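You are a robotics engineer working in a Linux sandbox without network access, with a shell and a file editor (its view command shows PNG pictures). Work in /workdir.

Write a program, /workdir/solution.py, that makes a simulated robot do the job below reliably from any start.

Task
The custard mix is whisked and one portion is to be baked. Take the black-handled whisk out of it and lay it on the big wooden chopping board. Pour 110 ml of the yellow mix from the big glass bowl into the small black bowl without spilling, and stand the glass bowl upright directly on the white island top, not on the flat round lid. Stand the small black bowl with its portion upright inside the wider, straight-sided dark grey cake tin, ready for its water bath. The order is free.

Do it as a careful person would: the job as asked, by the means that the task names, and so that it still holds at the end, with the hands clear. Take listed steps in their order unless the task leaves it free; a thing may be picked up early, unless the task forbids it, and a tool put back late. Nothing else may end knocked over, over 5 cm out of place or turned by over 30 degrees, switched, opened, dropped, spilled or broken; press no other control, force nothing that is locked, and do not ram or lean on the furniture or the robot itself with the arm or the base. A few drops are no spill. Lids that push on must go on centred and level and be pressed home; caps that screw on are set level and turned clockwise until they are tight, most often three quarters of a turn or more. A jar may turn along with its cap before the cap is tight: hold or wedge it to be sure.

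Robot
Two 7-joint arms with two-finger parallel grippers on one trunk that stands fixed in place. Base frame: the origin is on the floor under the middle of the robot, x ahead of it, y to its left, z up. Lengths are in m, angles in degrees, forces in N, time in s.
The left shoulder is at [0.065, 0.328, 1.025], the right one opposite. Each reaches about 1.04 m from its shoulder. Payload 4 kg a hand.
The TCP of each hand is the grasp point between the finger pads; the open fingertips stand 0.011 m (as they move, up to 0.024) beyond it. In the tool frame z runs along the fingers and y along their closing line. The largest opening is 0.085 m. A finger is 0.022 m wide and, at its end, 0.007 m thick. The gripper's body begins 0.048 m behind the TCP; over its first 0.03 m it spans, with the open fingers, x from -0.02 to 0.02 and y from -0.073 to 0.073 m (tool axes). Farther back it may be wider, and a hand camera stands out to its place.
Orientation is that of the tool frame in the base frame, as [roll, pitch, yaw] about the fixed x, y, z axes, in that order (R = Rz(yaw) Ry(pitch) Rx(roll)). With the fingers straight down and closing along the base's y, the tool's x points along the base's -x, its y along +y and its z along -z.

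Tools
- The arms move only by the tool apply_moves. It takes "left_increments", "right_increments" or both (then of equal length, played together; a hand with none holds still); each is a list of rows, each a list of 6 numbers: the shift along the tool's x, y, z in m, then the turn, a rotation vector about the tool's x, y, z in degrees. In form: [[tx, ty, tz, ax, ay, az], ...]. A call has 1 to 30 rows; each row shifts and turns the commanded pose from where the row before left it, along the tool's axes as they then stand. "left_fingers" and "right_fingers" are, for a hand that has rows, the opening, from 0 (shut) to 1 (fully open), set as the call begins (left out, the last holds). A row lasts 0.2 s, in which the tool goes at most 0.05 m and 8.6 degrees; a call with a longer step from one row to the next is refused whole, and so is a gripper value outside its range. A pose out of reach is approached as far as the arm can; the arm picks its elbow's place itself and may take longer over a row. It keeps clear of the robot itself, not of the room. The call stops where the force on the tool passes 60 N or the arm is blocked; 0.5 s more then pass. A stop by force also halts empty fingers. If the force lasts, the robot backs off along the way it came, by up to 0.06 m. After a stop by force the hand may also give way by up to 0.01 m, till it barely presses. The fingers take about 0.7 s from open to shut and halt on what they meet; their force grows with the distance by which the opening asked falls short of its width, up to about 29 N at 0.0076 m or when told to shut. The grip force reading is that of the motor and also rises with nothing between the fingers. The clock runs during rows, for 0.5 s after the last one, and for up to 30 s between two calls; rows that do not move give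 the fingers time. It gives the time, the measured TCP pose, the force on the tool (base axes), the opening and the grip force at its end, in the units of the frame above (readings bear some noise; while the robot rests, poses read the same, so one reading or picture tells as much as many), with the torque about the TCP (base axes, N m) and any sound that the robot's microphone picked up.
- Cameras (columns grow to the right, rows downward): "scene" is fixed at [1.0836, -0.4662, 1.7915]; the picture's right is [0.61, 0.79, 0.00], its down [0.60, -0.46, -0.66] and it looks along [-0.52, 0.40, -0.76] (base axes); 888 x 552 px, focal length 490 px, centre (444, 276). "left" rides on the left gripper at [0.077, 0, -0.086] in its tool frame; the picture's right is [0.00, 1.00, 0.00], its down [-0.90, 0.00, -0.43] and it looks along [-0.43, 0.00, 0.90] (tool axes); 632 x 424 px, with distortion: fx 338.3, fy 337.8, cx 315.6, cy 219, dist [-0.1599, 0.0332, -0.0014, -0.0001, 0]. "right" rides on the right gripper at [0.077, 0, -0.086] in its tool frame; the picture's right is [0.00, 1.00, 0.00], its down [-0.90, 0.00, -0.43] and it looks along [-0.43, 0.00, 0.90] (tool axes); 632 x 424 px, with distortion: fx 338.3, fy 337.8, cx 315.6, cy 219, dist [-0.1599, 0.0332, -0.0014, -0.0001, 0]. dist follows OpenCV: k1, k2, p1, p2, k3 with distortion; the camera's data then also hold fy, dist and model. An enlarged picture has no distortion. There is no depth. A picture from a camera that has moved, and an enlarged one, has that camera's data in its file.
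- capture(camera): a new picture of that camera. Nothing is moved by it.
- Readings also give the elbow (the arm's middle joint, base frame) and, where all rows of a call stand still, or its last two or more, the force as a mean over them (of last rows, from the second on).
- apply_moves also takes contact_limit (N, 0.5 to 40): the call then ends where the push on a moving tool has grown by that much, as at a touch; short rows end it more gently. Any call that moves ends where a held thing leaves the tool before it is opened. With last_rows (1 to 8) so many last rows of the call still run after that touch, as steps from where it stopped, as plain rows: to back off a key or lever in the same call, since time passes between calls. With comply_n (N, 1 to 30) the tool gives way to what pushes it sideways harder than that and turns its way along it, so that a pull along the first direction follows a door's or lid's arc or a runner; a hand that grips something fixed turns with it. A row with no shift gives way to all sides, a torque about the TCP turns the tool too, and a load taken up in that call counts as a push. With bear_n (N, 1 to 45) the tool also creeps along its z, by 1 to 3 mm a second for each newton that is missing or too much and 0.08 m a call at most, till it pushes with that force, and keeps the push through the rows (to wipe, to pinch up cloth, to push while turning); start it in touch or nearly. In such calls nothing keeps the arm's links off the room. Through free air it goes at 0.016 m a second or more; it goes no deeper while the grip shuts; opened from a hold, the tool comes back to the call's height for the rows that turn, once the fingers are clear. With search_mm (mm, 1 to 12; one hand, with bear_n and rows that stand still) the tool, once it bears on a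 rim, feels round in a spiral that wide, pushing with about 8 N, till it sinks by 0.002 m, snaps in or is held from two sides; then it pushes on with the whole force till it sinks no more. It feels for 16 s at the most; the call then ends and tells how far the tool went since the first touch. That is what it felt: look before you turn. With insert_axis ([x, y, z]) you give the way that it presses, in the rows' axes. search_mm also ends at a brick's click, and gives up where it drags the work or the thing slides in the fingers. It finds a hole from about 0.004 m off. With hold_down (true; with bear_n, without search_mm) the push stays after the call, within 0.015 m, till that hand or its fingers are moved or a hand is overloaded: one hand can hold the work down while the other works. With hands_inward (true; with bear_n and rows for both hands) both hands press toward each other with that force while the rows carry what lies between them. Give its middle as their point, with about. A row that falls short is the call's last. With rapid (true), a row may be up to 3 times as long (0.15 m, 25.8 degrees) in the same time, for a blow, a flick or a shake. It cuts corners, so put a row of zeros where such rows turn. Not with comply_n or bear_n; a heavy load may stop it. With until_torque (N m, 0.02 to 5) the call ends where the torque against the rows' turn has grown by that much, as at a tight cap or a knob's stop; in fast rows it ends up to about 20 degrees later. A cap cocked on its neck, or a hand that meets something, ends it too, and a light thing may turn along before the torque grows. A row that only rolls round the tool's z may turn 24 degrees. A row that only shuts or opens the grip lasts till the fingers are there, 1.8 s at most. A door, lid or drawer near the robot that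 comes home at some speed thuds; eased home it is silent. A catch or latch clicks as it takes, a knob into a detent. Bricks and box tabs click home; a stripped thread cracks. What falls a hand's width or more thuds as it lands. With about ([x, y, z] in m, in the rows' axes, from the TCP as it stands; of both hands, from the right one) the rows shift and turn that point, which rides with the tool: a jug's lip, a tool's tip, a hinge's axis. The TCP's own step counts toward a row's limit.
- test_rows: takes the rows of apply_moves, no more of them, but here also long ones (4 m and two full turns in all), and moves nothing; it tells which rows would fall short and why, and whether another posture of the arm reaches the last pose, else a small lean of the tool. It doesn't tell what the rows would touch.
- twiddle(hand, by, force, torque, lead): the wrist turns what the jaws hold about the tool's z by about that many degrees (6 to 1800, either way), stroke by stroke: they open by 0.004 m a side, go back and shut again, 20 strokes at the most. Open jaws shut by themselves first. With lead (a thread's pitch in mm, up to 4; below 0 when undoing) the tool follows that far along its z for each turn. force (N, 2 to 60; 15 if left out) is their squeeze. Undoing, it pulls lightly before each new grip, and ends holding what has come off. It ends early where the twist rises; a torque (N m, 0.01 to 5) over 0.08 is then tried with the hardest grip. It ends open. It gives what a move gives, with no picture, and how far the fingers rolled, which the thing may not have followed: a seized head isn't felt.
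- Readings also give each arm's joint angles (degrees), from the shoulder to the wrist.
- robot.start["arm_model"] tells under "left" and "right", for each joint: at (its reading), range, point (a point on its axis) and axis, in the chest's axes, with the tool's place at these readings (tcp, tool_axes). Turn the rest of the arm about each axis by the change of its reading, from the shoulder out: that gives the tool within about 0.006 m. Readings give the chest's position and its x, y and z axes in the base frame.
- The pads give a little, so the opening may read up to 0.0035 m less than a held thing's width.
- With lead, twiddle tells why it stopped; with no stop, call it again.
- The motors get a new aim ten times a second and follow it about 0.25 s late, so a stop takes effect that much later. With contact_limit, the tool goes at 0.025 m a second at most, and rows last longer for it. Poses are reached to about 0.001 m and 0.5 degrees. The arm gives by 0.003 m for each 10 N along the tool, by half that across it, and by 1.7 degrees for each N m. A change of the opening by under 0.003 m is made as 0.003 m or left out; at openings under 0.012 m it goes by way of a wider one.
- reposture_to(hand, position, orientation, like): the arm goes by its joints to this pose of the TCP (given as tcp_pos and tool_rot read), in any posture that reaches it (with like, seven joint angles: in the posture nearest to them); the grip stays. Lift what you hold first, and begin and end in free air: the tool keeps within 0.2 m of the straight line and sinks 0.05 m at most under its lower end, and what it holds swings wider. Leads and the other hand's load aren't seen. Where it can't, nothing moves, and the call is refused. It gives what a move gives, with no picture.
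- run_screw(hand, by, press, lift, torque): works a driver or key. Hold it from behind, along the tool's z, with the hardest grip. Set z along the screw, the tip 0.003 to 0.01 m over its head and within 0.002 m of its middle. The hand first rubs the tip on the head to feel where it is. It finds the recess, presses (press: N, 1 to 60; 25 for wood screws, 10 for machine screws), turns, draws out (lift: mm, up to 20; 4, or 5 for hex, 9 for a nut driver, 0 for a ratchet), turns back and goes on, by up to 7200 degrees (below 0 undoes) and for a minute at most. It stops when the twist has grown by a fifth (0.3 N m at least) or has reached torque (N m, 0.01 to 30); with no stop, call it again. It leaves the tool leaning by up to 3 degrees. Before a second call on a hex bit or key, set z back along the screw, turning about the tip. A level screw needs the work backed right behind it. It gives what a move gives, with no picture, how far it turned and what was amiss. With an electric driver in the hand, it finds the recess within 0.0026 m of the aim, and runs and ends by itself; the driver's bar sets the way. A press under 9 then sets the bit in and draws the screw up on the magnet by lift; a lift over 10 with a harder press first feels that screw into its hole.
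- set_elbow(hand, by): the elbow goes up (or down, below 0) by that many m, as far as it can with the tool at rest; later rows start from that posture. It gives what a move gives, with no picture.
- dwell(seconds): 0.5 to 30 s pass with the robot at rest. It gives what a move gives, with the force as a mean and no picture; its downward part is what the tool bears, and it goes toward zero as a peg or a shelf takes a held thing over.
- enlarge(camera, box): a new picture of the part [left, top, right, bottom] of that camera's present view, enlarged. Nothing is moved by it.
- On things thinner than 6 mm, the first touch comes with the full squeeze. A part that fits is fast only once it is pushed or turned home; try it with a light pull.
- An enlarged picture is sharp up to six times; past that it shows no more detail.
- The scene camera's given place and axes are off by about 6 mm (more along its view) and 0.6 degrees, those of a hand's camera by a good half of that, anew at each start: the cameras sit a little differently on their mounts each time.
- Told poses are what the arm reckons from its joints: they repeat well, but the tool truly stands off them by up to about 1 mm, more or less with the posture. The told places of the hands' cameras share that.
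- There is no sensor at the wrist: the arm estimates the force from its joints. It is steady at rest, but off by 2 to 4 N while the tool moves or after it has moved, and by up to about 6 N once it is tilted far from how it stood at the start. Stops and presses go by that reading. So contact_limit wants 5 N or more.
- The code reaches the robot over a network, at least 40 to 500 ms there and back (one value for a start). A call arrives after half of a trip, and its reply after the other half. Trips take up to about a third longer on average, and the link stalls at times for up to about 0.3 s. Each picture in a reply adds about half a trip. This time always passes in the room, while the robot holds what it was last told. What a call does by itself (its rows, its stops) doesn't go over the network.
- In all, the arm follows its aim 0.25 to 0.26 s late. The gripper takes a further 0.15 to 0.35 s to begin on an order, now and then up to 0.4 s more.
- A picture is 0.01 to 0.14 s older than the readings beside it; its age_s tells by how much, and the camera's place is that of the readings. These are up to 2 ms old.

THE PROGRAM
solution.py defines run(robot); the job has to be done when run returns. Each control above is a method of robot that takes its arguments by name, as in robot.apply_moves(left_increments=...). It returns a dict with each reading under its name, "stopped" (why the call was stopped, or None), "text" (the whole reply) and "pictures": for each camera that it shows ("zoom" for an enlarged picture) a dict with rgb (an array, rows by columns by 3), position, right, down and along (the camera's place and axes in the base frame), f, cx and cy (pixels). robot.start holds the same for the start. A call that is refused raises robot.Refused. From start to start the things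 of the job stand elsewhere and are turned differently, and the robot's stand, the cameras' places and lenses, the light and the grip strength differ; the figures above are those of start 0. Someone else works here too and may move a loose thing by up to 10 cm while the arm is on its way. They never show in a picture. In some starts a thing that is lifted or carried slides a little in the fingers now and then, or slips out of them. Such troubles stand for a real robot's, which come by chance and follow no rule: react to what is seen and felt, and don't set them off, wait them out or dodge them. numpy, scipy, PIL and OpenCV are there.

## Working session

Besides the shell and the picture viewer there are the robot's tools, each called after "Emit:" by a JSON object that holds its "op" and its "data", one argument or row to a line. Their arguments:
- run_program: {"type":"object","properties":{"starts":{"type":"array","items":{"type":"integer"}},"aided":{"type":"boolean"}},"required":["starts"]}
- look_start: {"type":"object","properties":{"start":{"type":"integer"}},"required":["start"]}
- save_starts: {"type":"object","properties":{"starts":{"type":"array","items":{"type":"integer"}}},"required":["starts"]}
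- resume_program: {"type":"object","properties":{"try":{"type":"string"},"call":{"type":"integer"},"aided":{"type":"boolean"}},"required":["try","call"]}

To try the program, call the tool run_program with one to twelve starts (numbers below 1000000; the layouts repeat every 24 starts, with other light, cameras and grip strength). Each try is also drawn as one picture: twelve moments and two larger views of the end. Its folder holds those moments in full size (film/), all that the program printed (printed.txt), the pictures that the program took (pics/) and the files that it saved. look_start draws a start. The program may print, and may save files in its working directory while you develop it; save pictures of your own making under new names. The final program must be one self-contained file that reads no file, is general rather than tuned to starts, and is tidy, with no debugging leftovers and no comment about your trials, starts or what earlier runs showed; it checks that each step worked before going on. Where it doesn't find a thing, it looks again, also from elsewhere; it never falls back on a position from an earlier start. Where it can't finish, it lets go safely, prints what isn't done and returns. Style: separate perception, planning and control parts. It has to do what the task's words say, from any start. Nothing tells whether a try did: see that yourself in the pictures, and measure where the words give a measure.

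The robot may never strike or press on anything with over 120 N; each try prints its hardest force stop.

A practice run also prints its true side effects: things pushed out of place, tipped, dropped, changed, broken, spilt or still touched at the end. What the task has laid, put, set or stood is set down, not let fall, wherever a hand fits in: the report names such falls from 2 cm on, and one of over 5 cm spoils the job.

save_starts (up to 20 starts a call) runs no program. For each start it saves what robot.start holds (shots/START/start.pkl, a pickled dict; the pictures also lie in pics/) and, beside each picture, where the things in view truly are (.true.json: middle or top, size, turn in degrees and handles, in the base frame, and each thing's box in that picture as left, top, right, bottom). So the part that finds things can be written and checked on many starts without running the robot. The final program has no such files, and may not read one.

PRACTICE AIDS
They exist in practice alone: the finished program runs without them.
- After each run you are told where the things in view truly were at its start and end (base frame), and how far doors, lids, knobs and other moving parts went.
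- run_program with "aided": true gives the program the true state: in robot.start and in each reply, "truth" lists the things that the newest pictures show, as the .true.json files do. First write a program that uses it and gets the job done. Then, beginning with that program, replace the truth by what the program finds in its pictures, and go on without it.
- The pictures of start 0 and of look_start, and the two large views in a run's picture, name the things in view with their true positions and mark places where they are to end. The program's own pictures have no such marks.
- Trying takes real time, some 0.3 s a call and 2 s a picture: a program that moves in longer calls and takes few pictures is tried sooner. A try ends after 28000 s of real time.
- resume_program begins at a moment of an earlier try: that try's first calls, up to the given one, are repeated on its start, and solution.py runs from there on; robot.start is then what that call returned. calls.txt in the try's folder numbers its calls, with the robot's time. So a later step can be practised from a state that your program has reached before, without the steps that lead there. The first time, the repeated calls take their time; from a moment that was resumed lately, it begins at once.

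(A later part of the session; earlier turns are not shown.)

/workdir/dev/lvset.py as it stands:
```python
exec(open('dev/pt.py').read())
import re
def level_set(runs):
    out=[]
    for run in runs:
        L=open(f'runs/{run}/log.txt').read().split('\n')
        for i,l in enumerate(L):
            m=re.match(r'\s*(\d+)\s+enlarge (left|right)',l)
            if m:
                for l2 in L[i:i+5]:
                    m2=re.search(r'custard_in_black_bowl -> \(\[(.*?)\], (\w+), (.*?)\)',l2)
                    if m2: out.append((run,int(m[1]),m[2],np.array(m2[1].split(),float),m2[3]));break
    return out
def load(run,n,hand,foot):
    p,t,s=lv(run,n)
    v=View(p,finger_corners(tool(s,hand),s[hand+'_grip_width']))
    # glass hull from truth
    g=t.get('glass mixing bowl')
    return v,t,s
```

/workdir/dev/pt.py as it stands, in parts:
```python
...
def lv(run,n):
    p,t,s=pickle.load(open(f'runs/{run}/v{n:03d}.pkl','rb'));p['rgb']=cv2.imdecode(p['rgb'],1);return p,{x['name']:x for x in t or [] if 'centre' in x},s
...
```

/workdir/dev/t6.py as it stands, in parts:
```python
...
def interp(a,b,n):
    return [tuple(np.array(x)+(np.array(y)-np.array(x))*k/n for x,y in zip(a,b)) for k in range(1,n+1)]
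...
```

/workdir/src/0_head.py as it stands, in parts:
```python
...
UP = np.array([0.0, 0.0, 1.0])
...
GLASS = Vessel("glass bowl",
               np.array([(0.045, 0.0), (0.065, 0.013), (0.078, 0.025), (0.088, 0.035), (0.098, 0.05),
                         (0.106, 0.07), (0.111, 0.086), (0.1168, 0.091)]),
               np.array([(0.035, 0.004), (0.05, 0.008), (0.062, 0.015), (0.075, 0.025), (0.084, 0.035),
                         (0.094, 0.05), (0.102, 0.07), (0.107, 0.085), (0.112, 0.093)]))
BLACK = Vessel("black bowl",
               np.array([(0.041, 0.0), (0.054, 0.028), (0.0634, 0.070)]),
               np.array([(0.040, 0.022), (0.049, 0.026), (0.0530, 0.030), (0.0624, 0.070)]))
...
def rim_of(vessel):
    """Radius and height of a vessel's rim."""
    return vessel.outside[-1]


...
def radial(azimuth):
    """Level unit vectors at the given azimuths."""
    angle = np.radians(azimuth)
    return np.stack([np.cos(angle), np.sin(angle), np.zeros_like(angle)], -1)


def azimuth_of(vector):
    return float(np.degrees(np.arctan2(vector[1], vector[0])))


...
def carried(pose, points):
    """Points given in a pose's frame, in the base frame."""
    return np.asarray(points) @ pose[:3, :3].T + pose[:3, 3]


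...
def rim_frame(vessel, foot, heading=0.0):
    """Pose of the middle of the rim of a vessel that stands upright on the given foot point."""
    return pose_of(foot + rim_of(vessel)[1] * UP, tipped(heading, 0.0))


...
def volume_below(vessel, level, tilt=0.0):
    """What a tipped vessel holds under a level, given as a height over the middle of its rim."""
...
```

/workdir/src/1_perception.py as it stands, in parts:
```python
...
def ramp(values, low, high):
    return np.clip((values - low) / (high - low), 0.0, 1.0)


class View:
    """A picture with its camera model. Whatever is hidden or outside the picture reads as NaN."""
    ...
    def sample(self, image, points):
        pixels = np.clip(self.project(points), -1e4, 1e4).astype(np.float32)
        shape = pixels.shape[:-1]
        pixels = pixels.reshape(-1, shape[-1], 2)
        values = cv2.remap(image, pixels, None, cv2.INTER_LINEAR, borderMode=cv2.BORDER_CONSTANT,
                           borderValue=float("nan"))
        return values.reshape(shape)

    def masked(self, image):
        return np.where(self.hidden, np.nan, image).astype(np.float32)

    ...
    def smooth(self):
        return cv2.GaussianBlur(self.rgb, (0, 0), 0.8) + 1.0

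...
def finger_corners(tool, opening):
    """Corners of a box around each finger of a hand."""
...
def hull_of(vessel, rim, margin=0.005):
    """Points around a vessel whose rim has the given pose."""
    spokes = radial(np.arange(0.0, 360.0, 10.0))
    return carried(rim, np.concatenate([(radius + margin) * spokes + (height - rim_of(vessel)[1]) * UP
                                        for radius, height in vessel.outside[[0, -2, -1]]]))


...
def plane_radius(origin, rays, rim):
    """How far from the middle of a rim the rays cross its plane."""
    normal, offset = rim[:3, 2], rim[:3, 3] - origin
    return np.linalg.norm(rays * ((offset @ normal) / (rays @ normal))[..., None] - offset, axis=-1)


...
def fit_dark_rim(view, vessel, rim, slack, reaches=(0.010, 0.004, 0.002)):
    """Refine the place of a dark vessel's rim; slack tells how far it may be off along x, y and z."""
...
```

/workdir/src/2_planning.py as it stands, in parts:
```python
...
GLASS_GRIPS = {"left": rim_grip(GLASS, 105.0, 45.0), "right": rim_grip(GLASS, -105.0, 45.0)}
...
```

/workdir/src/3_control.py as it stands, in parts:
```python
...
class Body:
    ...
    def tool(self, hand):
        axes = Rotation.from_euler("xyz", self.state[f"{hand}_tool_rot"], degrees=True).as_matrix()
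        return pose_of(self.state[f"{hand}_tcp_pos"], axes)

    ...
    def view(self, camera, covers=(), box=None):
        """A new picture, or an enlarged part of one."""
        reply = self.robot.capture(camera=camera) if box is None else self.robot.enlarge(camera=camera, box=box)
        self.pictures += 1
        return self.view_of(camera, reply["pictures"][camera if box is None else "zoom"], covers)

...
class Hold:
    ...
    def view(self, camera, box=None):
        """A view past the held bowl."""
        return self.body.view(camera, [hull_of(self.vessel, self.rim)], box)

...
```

View /workdir/dev/m.png

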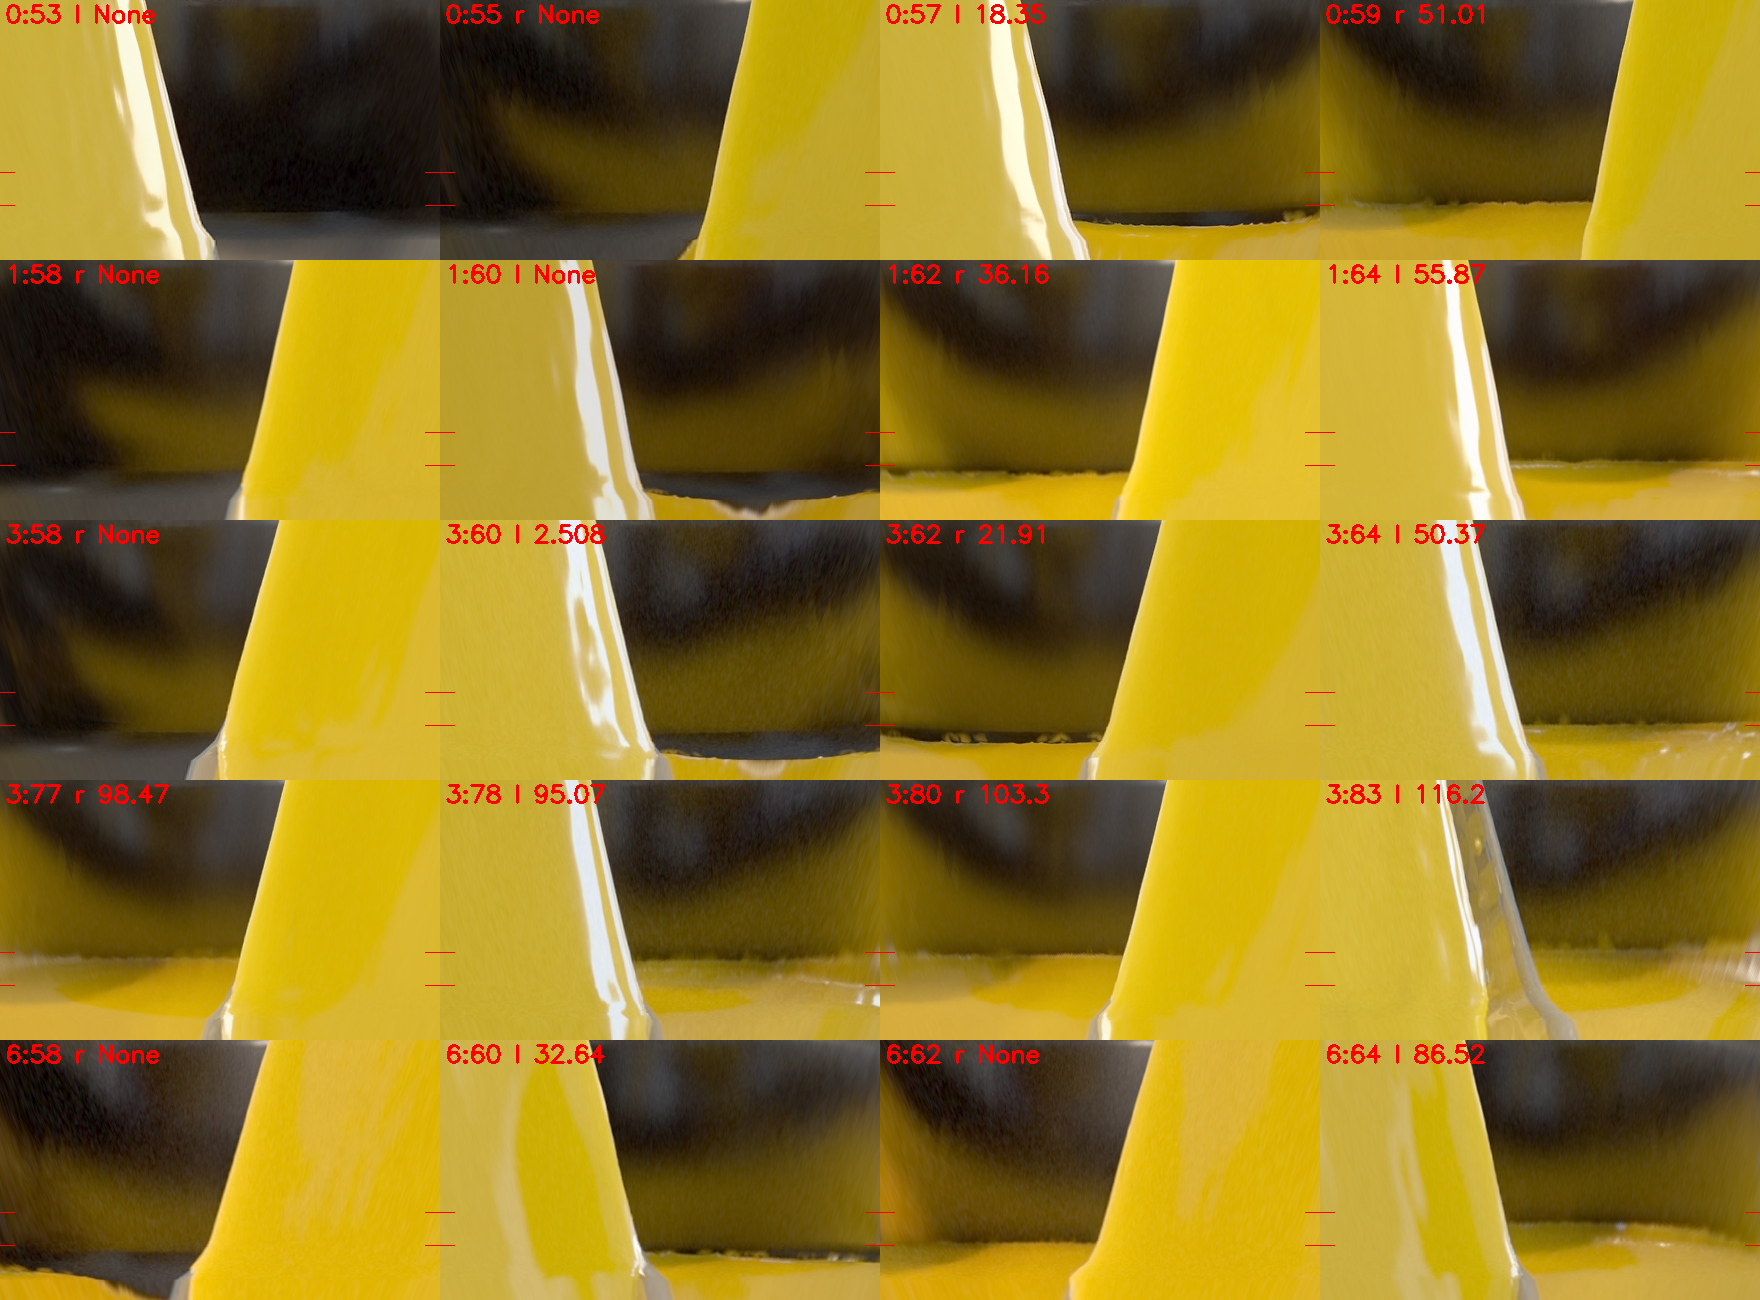

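```bash
cd /workdir; sed -n 48,70p runs/010_start3/calls.txt | cut -c1-150; cat > dev/t23.py <<'EOF'
exec(open('dev/lvset.py').read())
S=level_set([f'010_start{k}' for k in range(8)]+['009_start0','009_start6'])
import os
def glass_rim(run,n,t):
    # last fitted rim pose is not logged; use tools: grip constant
    return None
def wall_profile(view,image,vessel,rim,azimuths):
    heights=np.arange(vessel.inside[0,1],vessel.inside[-1,1]-.008,.0002)
    radii=np.interp(heights,vessel.inside[:,1],vessel.inside[:,0])
    local=radii[:,None]*radial(azimuths)[:,None]+(heights-rim_of(vessel)[1])[:,None]*UP
    wall=carried(rim,local)
    in_sight=plane_radius(view.origin,wall-view.origin,rim)<vessel.inside[-1,0]+.0005
    return heights,np.where(in_sight,view.sample(image,wall),np.nan)
exec(open('src/2_planning.py').read())
D=[]
for run,n,hand,foot,old in S:
    p,t,s=lv(run,n)
    T=tool(s,hand)
    grim=T@np.linalg.inv(GLASS_GRIPS[hand])
    # refine with the truth tilt unknown: use both tools
    v=View(p,[*finger_corners(T,s[hand+'_grip_width']),hull_of(GLASS,grim,.008)])
    rim,ag=fit_dark_rim(v,BLACK,rim_frame(BLACK,foot),(.02,.02,.01))
    az=azimuth_of(rim[:3,3]-v.origin)+np.arange(-80,80.1,1.)
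    ch=[wall_profile(v,v.masked(v.smooth[...,c]),BLACK,rim,az) for c in range(3)]
    D.append((run,n,hand,old,ch[0][0],np.stack([c[1] for c in ch],-1),v.white,ag))
pickle.dump(D,open('dev/walls.pkl','wb'));print(len(D))
EOF
python3 dev/t23.py
```

```text
48 100.8 s capture
49 102.8 s apply_moves
50 103.0 s enlarge
51 104.6 s apply_moves
52 104.7 s enlarge
53 106.4 s apply_moves
54 106.5 s enlarge
55 107.7 s apply_moves
56 107.9 s enlarge
57 109.1 s apply_moves
58 109.3 s enlarge
59 110.5 s apply_moves
60 110.6 s enlarge
61 111.8 s apply_moves
62 112.0 s enlarge
63 113.2 s apply_moves
64 113.4 s enlarge
65 114.6 s apply_moves
66 114.8 s enlarge
67 116.0 s apply_moves
68 116.1 s enlarge
69 116.4 s enlarge
70 116.7 s enlarge
135
```

```bash
cd /workdir; cat > dev/t24.py <<'EOF'
exec(open('dev/pt.py').read())
import re,warnings;warnings.simplefilter('ignore')
D=pickle.load(open('dev/walls.pkl','rb'))
def times(run): return {int(l.split()[0]):float(l.split()[1]) for l in open(f'runs/{run}/calls.txt') if l.split()[0].isdigit()}
last=None
for run,n,hand,old,hs,W,white,ag in D:
    if run!=last: print('==',run);T=times(run);last=run
    r,g,b=np.moveaxis(W,-1,0)
    glow=np.log(r+.5*np.maximum(g-b,0)+25)
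    f=lambda s:-gaussian_filter1d(glow,s,axis=1,order=1,mode='nearest')*5
    fall=f(2.0)-f(8.0)
    seen=np.isfinite(fall)
    sup=np.nan_to_num(ramp(fall,.0,.06))
    sup=gaussian_filter1d(sup,2.0,axis=1)
    vote=sup.sum(0)/np.maximum(seen.sum(0),25)
    k=vote.argmax();v2=vote.copy();v2[max(0,k-10):k+10]=0;k2=v2.argmax()
    lo=max(0,k-6);win=np.nan_to_num(f(2.5)[:,lo:k+7]);pk=win.argmax(1);ok=win.max(1)>.04
    lev=np.mean(hs[lo+pk[ok]]) if ok.any() else hs[k]
    cus=ramp(b/r,.5,.35)*ramp(r/white,.25,.4)
    below=np.nanmean(cus[:,max(0,k-20):max(1,k-5)]); floor=np.nanmean(cus[:,:5])
    wallglow=np.nanmean(((r-b)/(r+b+20))[:,45:75])
    print('%3d %6.1f %s old %6s | new %6.1f (%5.1f) vote %.2f second %.2f at %5.1f | below %.2f floor %.2f refl %.2f n %d ag %.2f'%(n,T[n],hand[0],old[:5],volume_below(BLACK,lev-.07),volume_below(BLACK,hs[k]-.07),vote[k],v2[k2],volume_below(BLACK,hs[k2]-.07),below,floor,wallglow,seen[:,k].sum(),ag))
EOF
python3 dev/t24.py
```

```text
== 010_start0
 51  109.3 r old   None | new  273.8 (275.9) vote 0.18 second 0.16 at 197.3 | below 0.00 floor nan refl 0.04 n 45 ag 0.48
 53  111.4 l old   None | new   97.6 ( 97.6) vote 0.15 second 0.13 at 271.7 | below 0.00 floor nan refl 0.04 n 28 ag 0.51
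 55  113.4 r old   None | new  226.8 (227.8) vote 0.22 second 0.17 at 252.7 | below 0.00 floor nan refl 0.36 n 56 ag 0.51
 57  115.0 l old  18.35 | new   68.6 ( 68.6) vote 0.31 second 0.10 at 259.0 | below 0.00 floor nan refl 0.69 n 24 ag 0.52
 59  116.6 r old  51.01 | new  249.6 (252.7) vote 0.15 second 0.14 at 314.9 | below 0.00 floor nan refl 0.64 n 64 ag 0.52
 61  118.3 l old  78.67 | new   77.9 ( 77.6) vote 0.93 second 0.42 at  54.5 | below 0.80 floor 1.00 refl 0.62 n 41 ag 0.51
 62  118.7 r old  88.52 | new   91.5 ( 92.1) vote 0.81 second 0.12 at 250.6 | below 0.76 floor nan refl 0.64 n 42 ag 0.49
 63  119.2 l old  92.26 | new   92.3 ( 92.1) vote 0.93 second 0.25 at  58.0 | below 0.78 floor 1.00 refl 0.68 n 46 ag 0.51
 64  119.6 r old  96.75 | new   98.2 ( 97.6) vote 0.91 second 0.13 at 246.4 | below 0.80 floor nan refl 0.65 n 44 ag 0.51
 67  123.3 l old  116.5 | new  115.2 (117.9) vote 0.72 second 0.10 at 259.0 | below 0.84 floor nan refl 0.66 n 20 ag 0.46
 68  123.8 r old   None | new  277.8 (282.4) vote 0.24 second 0.15 at 252.7 | below 0.00 floor nan refl 0.63 n 45 ag 0.48
== 010_start1
 50  115.6 r old   None | new   35.8 ( 36.1) vote 0.59 second 0.47 at  19.4 | below 0.00 floor 0.00 refl 0.05 n 32 ag 0.58
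 52  118.0 l old   None | new   36.0 ( 31.4) vote 0.51 second 0.27 at   3.4 | below 0.00 floor 0.00 refl 0.05 n 16 ag 0.55
 54  120.2 r old   None | new   37.9 ( 39.4) vote 0.74 second 0.29 at  18.1 | below 0.00 floor 0.00 refl 0.06 n 57 ag 0.60
 56  122.1 l old   None | new   34.9 ( 37.7) vote 0.70 second 0.69 at   3.4 | below 0.00 floor 0.00 refl 0.22 n 40 ag 0.56
 58  124.1 r old   None | new   42.7 ( 49.3) vote 0.43 second 0.40 at  25.3 | below 0.00 floor 0.00 refl 0.50 n 66 ag 0.61
 60  126.0 l old   None | new    2.1 (  0.3) vote 0.96 second 0.60 at  25.3 | below 0.31 floor 0.09 refl 0.63 n 48 ag 0.56
 62  128.0 r old  36.16 | new   36.7 ( 36.1) vote 0.91 second 0.28 at  14.1 | below 1.00 floor 1.00 refl 0.71 n 71 ag 0.61
 64  129.9 l old  55.87 | new   55.8 ( 56.2) vote 0.93 second 0.56 at  23.8 | below 0.95 floor 1.00 refl 0.66 n 62 ag 0.55
 66  131.9 r old  93.08 | new   93.0 ( 93.9) vote 0.92 second 0.30 at  23.8 | below 0.88 floor 1.00 refl 0.73 n 87 ag 0.60
 67  132.6 l old  95.82 | new   95.9 ( 95.7) vote 0.93 second 0.61 at  44.3 | below 0.80 floor 1.00 refl 0.68 n 72 ag 0.55
 70  136.7 r old   None | new  118.1 (117.9) vote 0.55 second 0.28 at  28.3 | below 0.69 floor 1.00 refl 0.76 n 76 ag 0.59
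 71  137.3 l old  53.79 | new   57.6 ( 56.2) vote 0.49 second 0.41 at 114.2 | below 1.00 floor 1.00 refl 0.70 n 36 ag 0.52
 72  137.9 r old   None | new  118.2 (116.1) vote 0.54 second 0.28 at  28.3 | below 0.73 floor 1.00 refl 0.77 n 76 ag 0.59
 74  140.2 l old  52.41 | new   54.5 ( 54.5) vote 0.60 second 0.46 at 116.1 | below 1.00 floor 1.00 refl 0.72 n 50 ag 0.54
 76  142.5 r old   None | new  118.2 (116.1) vote 0.65 second 0.22 at  42.6 | below 0.80 floor 1.00 refl 0.78 n 87 ag 0.61
 78  144.8 l old  123.4 | new  123.7 (123.6) vote 0.81 second 0.64 at  54.5 | below 0.65 floor 1.00 refl 0.74 n 77 ag 0.55
 81  148.7 r old  137.8 | new  136.0 (136.8) vote 0.85 second 0.29 at  44.3 | below 0.79 floor 1.00 refl 0.82 n 80 ag 0.60
 82  149.3 l old  132.8 | new  132.0 (133.0) vote 0.89 second 0.34 at  75.8 | below 0.69 floor 1.00 refl 0.78 n 65 ag 0.54
== 010_start2
 50  108.4 r old   None | new  339.2 (339.2) vote 0.10 second 0.09 at 301.8 | below 0.00 floor nan refl nan n 50 ag 0.43
 52  110.4 l old   None | new  224.5 (221.6) vote 0.24 second 0.23 at 299.6 | below 0.00 floor nan refl 0.04 n 48 ag 0.47
 54  112.4 r old   None | new  280.2 (280.2) vote 0.12 second 0.11 at 163.7 | below 0.00 floor nan refl 0.04 n 59 ag 0.48
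 56  113.9 l old   None | new  140.1 (138.7) vote 0.23 second 0.23 at  88.4 | below 0.00 floor nan refl 0.07 n 48 ag 0.49
 58  115.4 r old   None | new  249.8 (254.8) vote 0.14 second 0.13 at 231.9 | below 0.00 floor nan refl 0.25 n 61 ag 0.50
 60  117.0 l old   None | new  181.8 (183.4) vote 0.22 second 0.19 at 161.8 | below 0.00 floor 0.00 refl 0.49 n 54 ag 0.50
 62  118.6 r old  14.17 | new   77.6 ( 77.6) vote 0.13 second 0.10 at 290.9 | below 0.00 floor nan refl 0.73 n 27 ag 0.51
 64  120.1 l old  35.47 | new   37.0 ( 37.7) vote 0.86 second 0.17 at 209.4 | below 1.00 floor 1.00 refl 0.70 n 23 ag 0.49
 66  121.7 r old  60.79 | new   60.0 ( 68.6) vote 0.45 second 0.10 at 284.5 | below 0.88 floor nan refl 0.67 n 25 ag 0.49
 68  123.2 l old  84.76 | new   83.1 ( 83.0) vote 0.90 second 0.32 at  52.7 | below 0.99 floor 1.00 refl 0.69 n 53 ag 0.51
 69  123.7 r old  96.21 | new   96.5 ( 97.6) vote 0.96 second 0.14 at  56.2 | below 0.90 floor nan refl 0.71 n 53 ag 0.49
 72  127.3 l old  113.0 | new  111.3 (112.3) vote 0.64 second 0.32 at  90.3 | below 0.92 floor nan refl 0.74 n 38 ag 0.47
 73  127.7 r old  116.8 | new  279.0 (282.4) vote 0.12 second 0.11 at 303.9 | below 0.00 floor nan refl 0.70 n 57 ag 0.48
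== 010_start3
 50  103.0 r old   None | new   29.6 ( 25.3) vote 0.53 second 0.35 at  41.0 | below 0.00 floor 0.00 refl 0.06 n 36 ag 0.58
 52  104.7 l old   None | new  204.1 (203.4) vote 0.34 second 0.26 at 330.3 | below 0.00 floor 0.00 refl 0.03 n 66 ag 0.55
 54  106.5 r old   None | new   36.0 ( 37.7) vote 0.73 second 0.28 at  18.1 | below 0.00 floor 0.00 refl 0.15 n 58 ag 0.60
 56  107.9 l old   None | new   35.5 ( 34.6) vote 0.74 second 0.48 at   2.4 | below 0.00 floor 0.00 refl 0.28 n 28 ag 0.55
 58  109.3 r old   None | new   41.9 ( 47.6) vote 0.48 second 0.41 at  22.3 | below 0.00 floor 0.00 refl 0.56 n 63 ag 0.60
 60  110.6 l old  2.508 | new    1.7 (  0.3) vote 0.98 second 0.55 at  25.3 | below 0.90 floor 0.25 refl 0.67 n 40 ag 0.56
 62  112.0 r old  21.91 | new   22.0 ( 20.9) vote 0.88 second 0.30 at  63.3 | below 1.00 floor 1.00 refl 0.69 n 69 ag 0.60
 64  113.4 l old  50.37 | new   50.7 ( 51.0) vote 0.92 second 0.33 at  22.3 | below 1.00 floor 1.00 refl 0.65 n 50 ag 0.55
 66  114.8 r old  59.54 | new   60.2 ( 59.7) vote 0.80 second 0.34 at  20.9 | below 1.00 floor 1.00 refl 0.67 n 75 ag 0.62
 68  116.1 l old  79.58 | new   79.5 ( 79.4) vote 0.95 second 0.34 at  41.0 | below 0.95 floor 1.00 refl 0.64 n 64 ag 0.55
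 69  116.4 r old  81.71 | new   82.2 ( 81.2) vote 0.94 second 0.28 at  22.3 | below 0.98 floor 1.00 refl 0.67 n 80 ag 0.62
 70  116.7 l old  82.89 | new   83.5 ( 83.0) vote 0.86 second 0.31 at  44.3 | below 0.94 floor 1.00 refl 0.64 n 65 ag 0.53
 71  117.1 r old  91.97 | new   91.4 ( 92.1) vote 0.84 second 0.26 at  22.3 | below 0.94 floor 1.00 refl 0.68 n 82 ag 0.62
 72  117.4 l old  91.98 | new   91.6 ( 92.1) vote 0.84 second 0.36 at  49.3 | below 0.91 floor 1.00 refl 0.65 n 67 ag 0.55
 73  117.7 r old  95.23 | new   95.5 ( 95.7) vote 0.90 second 0.22 at  23.8 | below 0.97 floor 1.00 refl 0.72 n 82 ag 0.62
 74  118.0 l old  95.40 | new   95.3 ( 95.7) vote 0.90 second 0.24 at 321.5 | below 0.92 floor 1.00 refl 0.68 n 68 ag 0.55
 75  118.4 r old  95.86 | new   95.9 ( 95.7) vote 0.88 second 0.25 at  23.8 | below 0.96 floor 1.00 refl 0.70 n 82 ag 0.62
 76  118.7 l old  97.08 | new   96.3 ( 97.6) vote 0.83 second 0.51 at  49.3 | below 0.84 floor 1.00 refl 0.67 n 68 ag 0.55
 77  119.0 r old  98.47 | new   98.4 ( 99.4) vote 0.86 second 0.24 at  23.8 | below 0.93 floor 1.00 refl 0.72 n 83 ag 0.62
 78  119.3 l old  95.07 | new   94.7 ( 95.7) vote 0.93 second 0.28 at  47.6 | below 0.93 floor 1.00 refl 0.66 n 68 ag 0.55
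 80  120.7 r old  103.3 | new  104.1 (104.9) vote 0.91 second 0.17 at  49.3 | below 0.96 floor 1.00 refl 0.74 n 84 ag 0.62
 83  123.9 l old  116.2 | new  114.5 (114.2) vote 0.64 second 0.23 at  90.3 | below 0.85 floor nan refl 0.68 n 52 ag 0.51
 84  124.2 r old   None | new  116.9 (117.9) vote 0.73 second 0.29 at  49.3 | below 0.93 floor 1.00 refl 0.76 n 72 ag 0.59
== 010_start4
 50  104.0 r old   None | new  212.2 (211.4) vote 0.25 second 0.22 at 267.4 | below 0.00 floor nan refl 0.04 n 43 ag 0.50
 52  105.8 l old   None | new  299.1 (295.3) vote 0.18 second 0.18 at  77.6 | below 0.00 floor nan refl 0.03 n 75 ag 0.52
 54  107.7 r old   None | new  234.6 (236.0) vote 0.27 second 0.24 at 134.9 | below 0.00 floor nan refl 0.04 n 62 ag 0.54
 56  109.3 l old   None | new   36.1 ( 37.7) vote 0.46 second 0.39 at   3.4 | below 0.00 floor 0.00 refl 0.07 n 17 ag 0.54
 58  110.8 r old   None | new  166.4 (167.7) vote 0.22 second 0.22 at 131.1 | below 0.00 floor 0.00 refl 0.14 n 61 ag 0.55
 60  112.2 l old   None | new   37.8 ( 39.4) vote 0.79 second 0.74 at   4.5 | below 0.00 floor 0.00 refl 0.40 n 33 ag 0.56
 62  113.7 r old   None | new   17.0 ( 18.1) vote 0.48 second 0.40 at  49.3 | below 0.00 floor 0.00 refl 0.61 n 13 ag 0.56
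 64  115.9 l old  20.64 | new   20.8 ( 20.9) vote 0.92 second 0.43 at  61.5 | below 1.00 floor 1.00 refl 0.70 n 45 ag 0.56
 66  117.3 r old  44.28 | new   43.7 ( 45.9) vote 0.89 second 0.75 at  15.4 | below 0.96 floor 1.00 refl 0.68 n 25 ag 0.55
 68  118.8 l old  56.20 | new   56.1 ( 56.2) vote 0.95 second 0.31 at  26.8 | below 0.98 floor 1.00 refl 0.62 n 54 ag 0.55
 70  120.3 r old  72.71 | new   69.9 ( 70.4) vote 0.86 second 0.62 at  23.8 | below 0.89 floor 1.00 refl 0.67 n 50 ag 0.56
 71  120.7 l old  80.77 | new   80.5 ( 81.2) vote 0.95 second 0.40 at  42.6 | below 0.88 floor 1.00 refl 0.63 n 68 ag 0.56
 72  121.0 r old  88.42 | new   89.2 ( 90.3) vote 0.89 second 0.61 at  26.8 | below 0.83 floor 1.00 refl 0.70 n 58 ag 0.56
 73  121.4 l old  92.12 | new   91.8 ( 92.1) vote 0.93 second 0.48 at  47.6 | below 0.87 floor 1.00 refl 0.66 n 70 ag 0.56
 74  121.7 r old  96.73 | new   95.2 ( 95.7) vote 0.94 second 0.52 at  33.0 | below 0.83 floor 1.00 refl 0.71 n 59 ag 0.56
 75  122.1 l old  98.90 | new   99.6 ( 99.4) vote 0.92 second 0.44 at  52.7 | below 0.92 floor 1.00 refl 0.69 n 70 ag 0.54
 78  125.5 r old   None | new  109.3 (110.5) vote 0.62 second 0.22 at 282.4 | below 0.63 floor nan refl 0.70 n 39 ag 0.53
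 79  125.8 l old   None | new  103.7 (104.9) vote 0.58 second 0.27 at  75.8 | below 0.76 floor nan refl 0.69 n 49 ag 0.51
== 010_start5
 50  109.0 r old   None | new    0.3 (  0.3) vote 0.00 second 0.00 at   0.3 | below nan floor nan refl nan n 0 ag 0.28
 52  111.0 l old   None | new  283.4 (286.6) vote 0.23 second 0.19 at 310.5 | below 0.00 floor nan refl nan n 34 ag 0.41
 54  113.0 r old   None | new  332.6 (332.6) vote 0.15 second 0.11 at 357.2 | below 0.00 floor nan refl nan n 21 ag 0.40
 56  114.7 l old   None | new  169.6 (167.7) vote 0.18 second 0.17 at 297.4 | below 0.00 floor nan refl 0.05 n 21 ag 0.45
 58  116.3 r old   None | new  344.8 (343.7) vote 0.21 second 0.17 at 310.5 | below 0.00 floor nan refl nan n 32 ag 0.39
 60  118.0 l old  7.806 | new  345.5 (350.4) vote 0.21 second 0.19 at 227.8 | below 0.00 floor nan refl 0.66 n 60 ag 0.49
 62  119.6 r old  35.27 | new  250.6 (254.8) vote 0.21 second 0.16 at 275.9 | below 0.00 floor nan refl nan n 23 ag 0.44
 64  121.2 l old  58.25 | new  245.7 (246.4) vote 0.18 second 0.14 at 303.9 | below 0.00 floor nan refl 0.61 n 50 ag 0.50
 66  122.9 r old  80.21 | new  271.8 (275.9) vote 0.19 second 0.18 at 248.5 | below 0.00 floor nan refl 0.67 n 34 ag 0.44
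 67  123.4 l old  93.17 | new   97.8 ( 97.6) vote 0.92 second 0.16 at 236.0 | below 0.70 floor nan refl 0.63 n 26 ag 0.51
 68  123.9 r old  96.01 | new  267.5 (269.6) vote 0.23 second 0.13 at 317.1 | below 0.00 floor nan refl 0.68 n 33 ag 0.44
 71  127.5 l old  111.4 | new  283.7 (288.8) vote 0.16 second 0.15 at 254.8 | below 0.00 floor nan refl nan n 32 ag 0.40
 72  128.0 r old  111.5 | new    0.3 (  0.3) vote 0.00 second 0.00 at   0.3 | below nan floor nan refl nan n 0 ag 0.30
== 010_start6
 50  112.0 r old   None | new  300.7 (299.6) vote 0.29 second 0.27 at 263.2 | below 0.00 floor nan refl 0.05 n 47 ag 0.49
 52  114.2 l old   None | new  286.6 (290.9) vote 0.19 second 0.15 at 265.3 | below 0.00 floor nan refl 0.10 n 45 ag 0.47
 54  116.3 r old   None | new  200.5 (201.4) vote 0.29 second 0.26 at 238.1 | below 0.00 floor nan refl 0.07 n 54 ag 0.53
 56  118.1 l old   None | new  240.9 (242.2) vote 0.17 second 0.16 at 303.9 | below 0.00 floor nan refl 0.24 n 49 ag 0.51
 58  119.8 r old   None | new  232.7 (236.0) vote 0.33 second 0.22 at 273.8 | below 0.00 floor nan refl 0.68 n 59 ag 0.52
 60  121.6 l old  32.64 | new  266.3 (269.6) vote 0.13 second 0.12 at 299.6 | below 0.00 floor nan refl 0.68 n 57 ag 0.52
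 62  123.3 r old   None | new   51.9 ( 56.2) vote 0.26 second 0.25 at 259.0 | below 0.87 floor nan refl 0.67 n 15 ag 0.54
 64  125.1 l old  86.52 | new   88.4 ( 88.4) vote 0.96 second 0.15 at 288.8 | below 0.98 floor nan refl 0.66 n 32 ag 0.53
 67  128.9 r old   None | new  116.7 (117.9) vote 0.51 second 0.29 at 269.6 | below 0.67 floor nan refl 0.75 n 23 ag 0.50
 68  129.4 l old  100.0 | new  255.8 (254.8) vote 0.14 second 0.13 at 275.9 | below 0.00 floor nan refl 0.64 n 37 ag 0.47
 69  129.9 r old   None | new  117.6 (116.1) vote 0.45 second 0.26 at 275.9 | below 0.34 floor nan refl 0.71 n 21 ag 0.50
 71  132.1 l old  102.4 | new  295.4 (299.6) vote 0.17 second 0.13 at 252.7 | below 0.00 floor nan refl 0.53 n 52 ag 0.50
 73  134.3 r old   None | new  116.1 (114.2) vote 0.55 second 0.28 at  83.0 | below 0.66 floor nan refl 0.78 n 45 ag 0.54
 75  136.0 l old  121.5 | new  122.4 (121.7) vote 0.95 second 0.13 at 250.6 | below 0.84 floor nan refl 0.52 n 30 ag 0.51
 78  139.9 r old   None | new  136.2 (136.8) vote 0.47 second 0.26 at 293.1 | below 0.47 floor nan refl 0.78 n 23 ag 0.51
 79  140.4 l old  132.9 | new  265.5 (261.1) vote 0.16 second 0.16 at 299.6 | below 0.00 floor nan refl nan n 31 ag 0.44
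== 010_start7
 83  163.5 r old   None | new  274.7 (275.9) vote 0.31 second 0.28 at 234.0 | below 0.00 floor nan refl 0.05 n 51 ag 0.50
 85  165.4 l old   None | new  236.2 (234.0) vote 0.22 second 0.20 at 259.0 | below 0.00 floor nan refl 0.07 n 43 ag 0.50
 87  167.3 r old   None | new  137.9 (136.8) vote 0.29 second 0.28 at 203.4 | below 0.00 floor nan refl 0.04 n 49 ag 0.54
 89  168.8 l old   None | new  276.6 (275.9) vote 0.23 second 0.21 at 242.2 | below 0.00 floor nan refl 0.07 n 60 ag 0.52
 91  170.4 r old   None | new  189.0 (189.3) vote 0.33 second 0.28 at  77.6 | below 0.00 floor nan refl 0.21 n 59 ag 0.55
 93  172.0 l old   None | new   79.4 ( 79.4) vote 0.21 second 0.20 at 275.9 | below 0.00 floor nan refl 0.39 n 30 ag 0.53
 95  173.6 r old   None | new   59.7 ( 59.7) vote 0.40 second 0.25 at 236.0 | below 0.00 floor 0.00 refl 0.68 n 26 ag 0.56
 97  175.1 l old  20.71 | new   65.1 ( 65.1) vote 0.41 second 0.19 at 275.9 | below 0.00 floor nan refl 0.72 n 25 ag 0.54
 99  176.7 r old  51.17 | new   50.7 ( 52.7) vote 0.82 second 0.30 at  14.1 | below 0.97 floor 1.00 refl 0.67 n 29 ag 0.56
101  178.2 l old  70.00 | new   69.4 ( 70.4) vote 0.90 second 0.23 at  51.0 | below 0.90 floor 1.00 refl 0.67 n 38 ag 0.52
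102  178.7 r old  77.97 | new   77.0 ( 77.6) vote 0.85 second 0.75 at  20.9 | below 0.90 floor 1.00 refl 0.64 n 50 ag 0.56
103  179.1 l old  81.37 | new   80.2 ( 79.4) vote 0.93 second 0.31 at  56.2 | below 0.94 floor 1.00 refl 0.69 n 44 ag 0.52
104  179.5 r old  86.91 | new   27.0 ( 22.3) vote 0.72 second 0.67 at  88.4 | below 1.00 floor 1.00 refl 0.66 n 22 ag 0.56
105  180.0 l old  92.49 | new   91.5 ( 92.1) vote 0.93 second 0.24 at  59.7 | below 0.90 floor 1.00 refl 0.70 n 48 ag 0.52
106  180.4 r old  95.53 | new   94.1 ( 93.9) vote 0.85 second 0.62 at  23.8 | below 0.90 floor 1.00 refl 0.68 n 56 ag 0.55
107  180.8 l old  94.54 | new   93.5 ( 92.1) vote 0.89 second 0.18 at 248.5 | below 0.93 floor 1.00 refl 0.69 n 49 ag 0.52
108  181.2 r old  105.6 | new  102.7 (103.1) vote 0.78 second 0.48 at  23.8 | below 0.89 floor 1.00 refl 0.70 n 58 ag 0.55
111  184.7 l old   None | new  113.9 (116.1) vote 0.56 second 0.20 at 269.6 | below 0.72 floor nan refl 0.67 n 24 ag 0.48
112  185.1 r old   None | new  116.9 (117.9) vote 0.51 second 0.26 at 282.4 | below 0.71 floor nan refl 0.71 n 37 ag 0.52
== 009_start0
 53  105.0 r old   None | new    0.3 (  0.3) vote 0.00 second 0.00 at   0.3 | below nan floor nan refl nan n 0 ag 0.26
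 54  105.4 l old   None | new    0.3 (  0.3) vote 0.00 second 0.00 at   0.3 | below nan floor nan refl nan n 0 ag 0.25
== 009_start6
 91  194.7 r old   None | new    0.3 (  0.3) vote 0.00 second 0.00 at   0.3 | below nan floor nan refl nan n 0 ag 0.00
 93  195.7 r old   None | new    0.3 (  0.3) vote 0.00 second 0.00 at   0.3 | below nan floor nan refl nan n 0 ag 0.00
```

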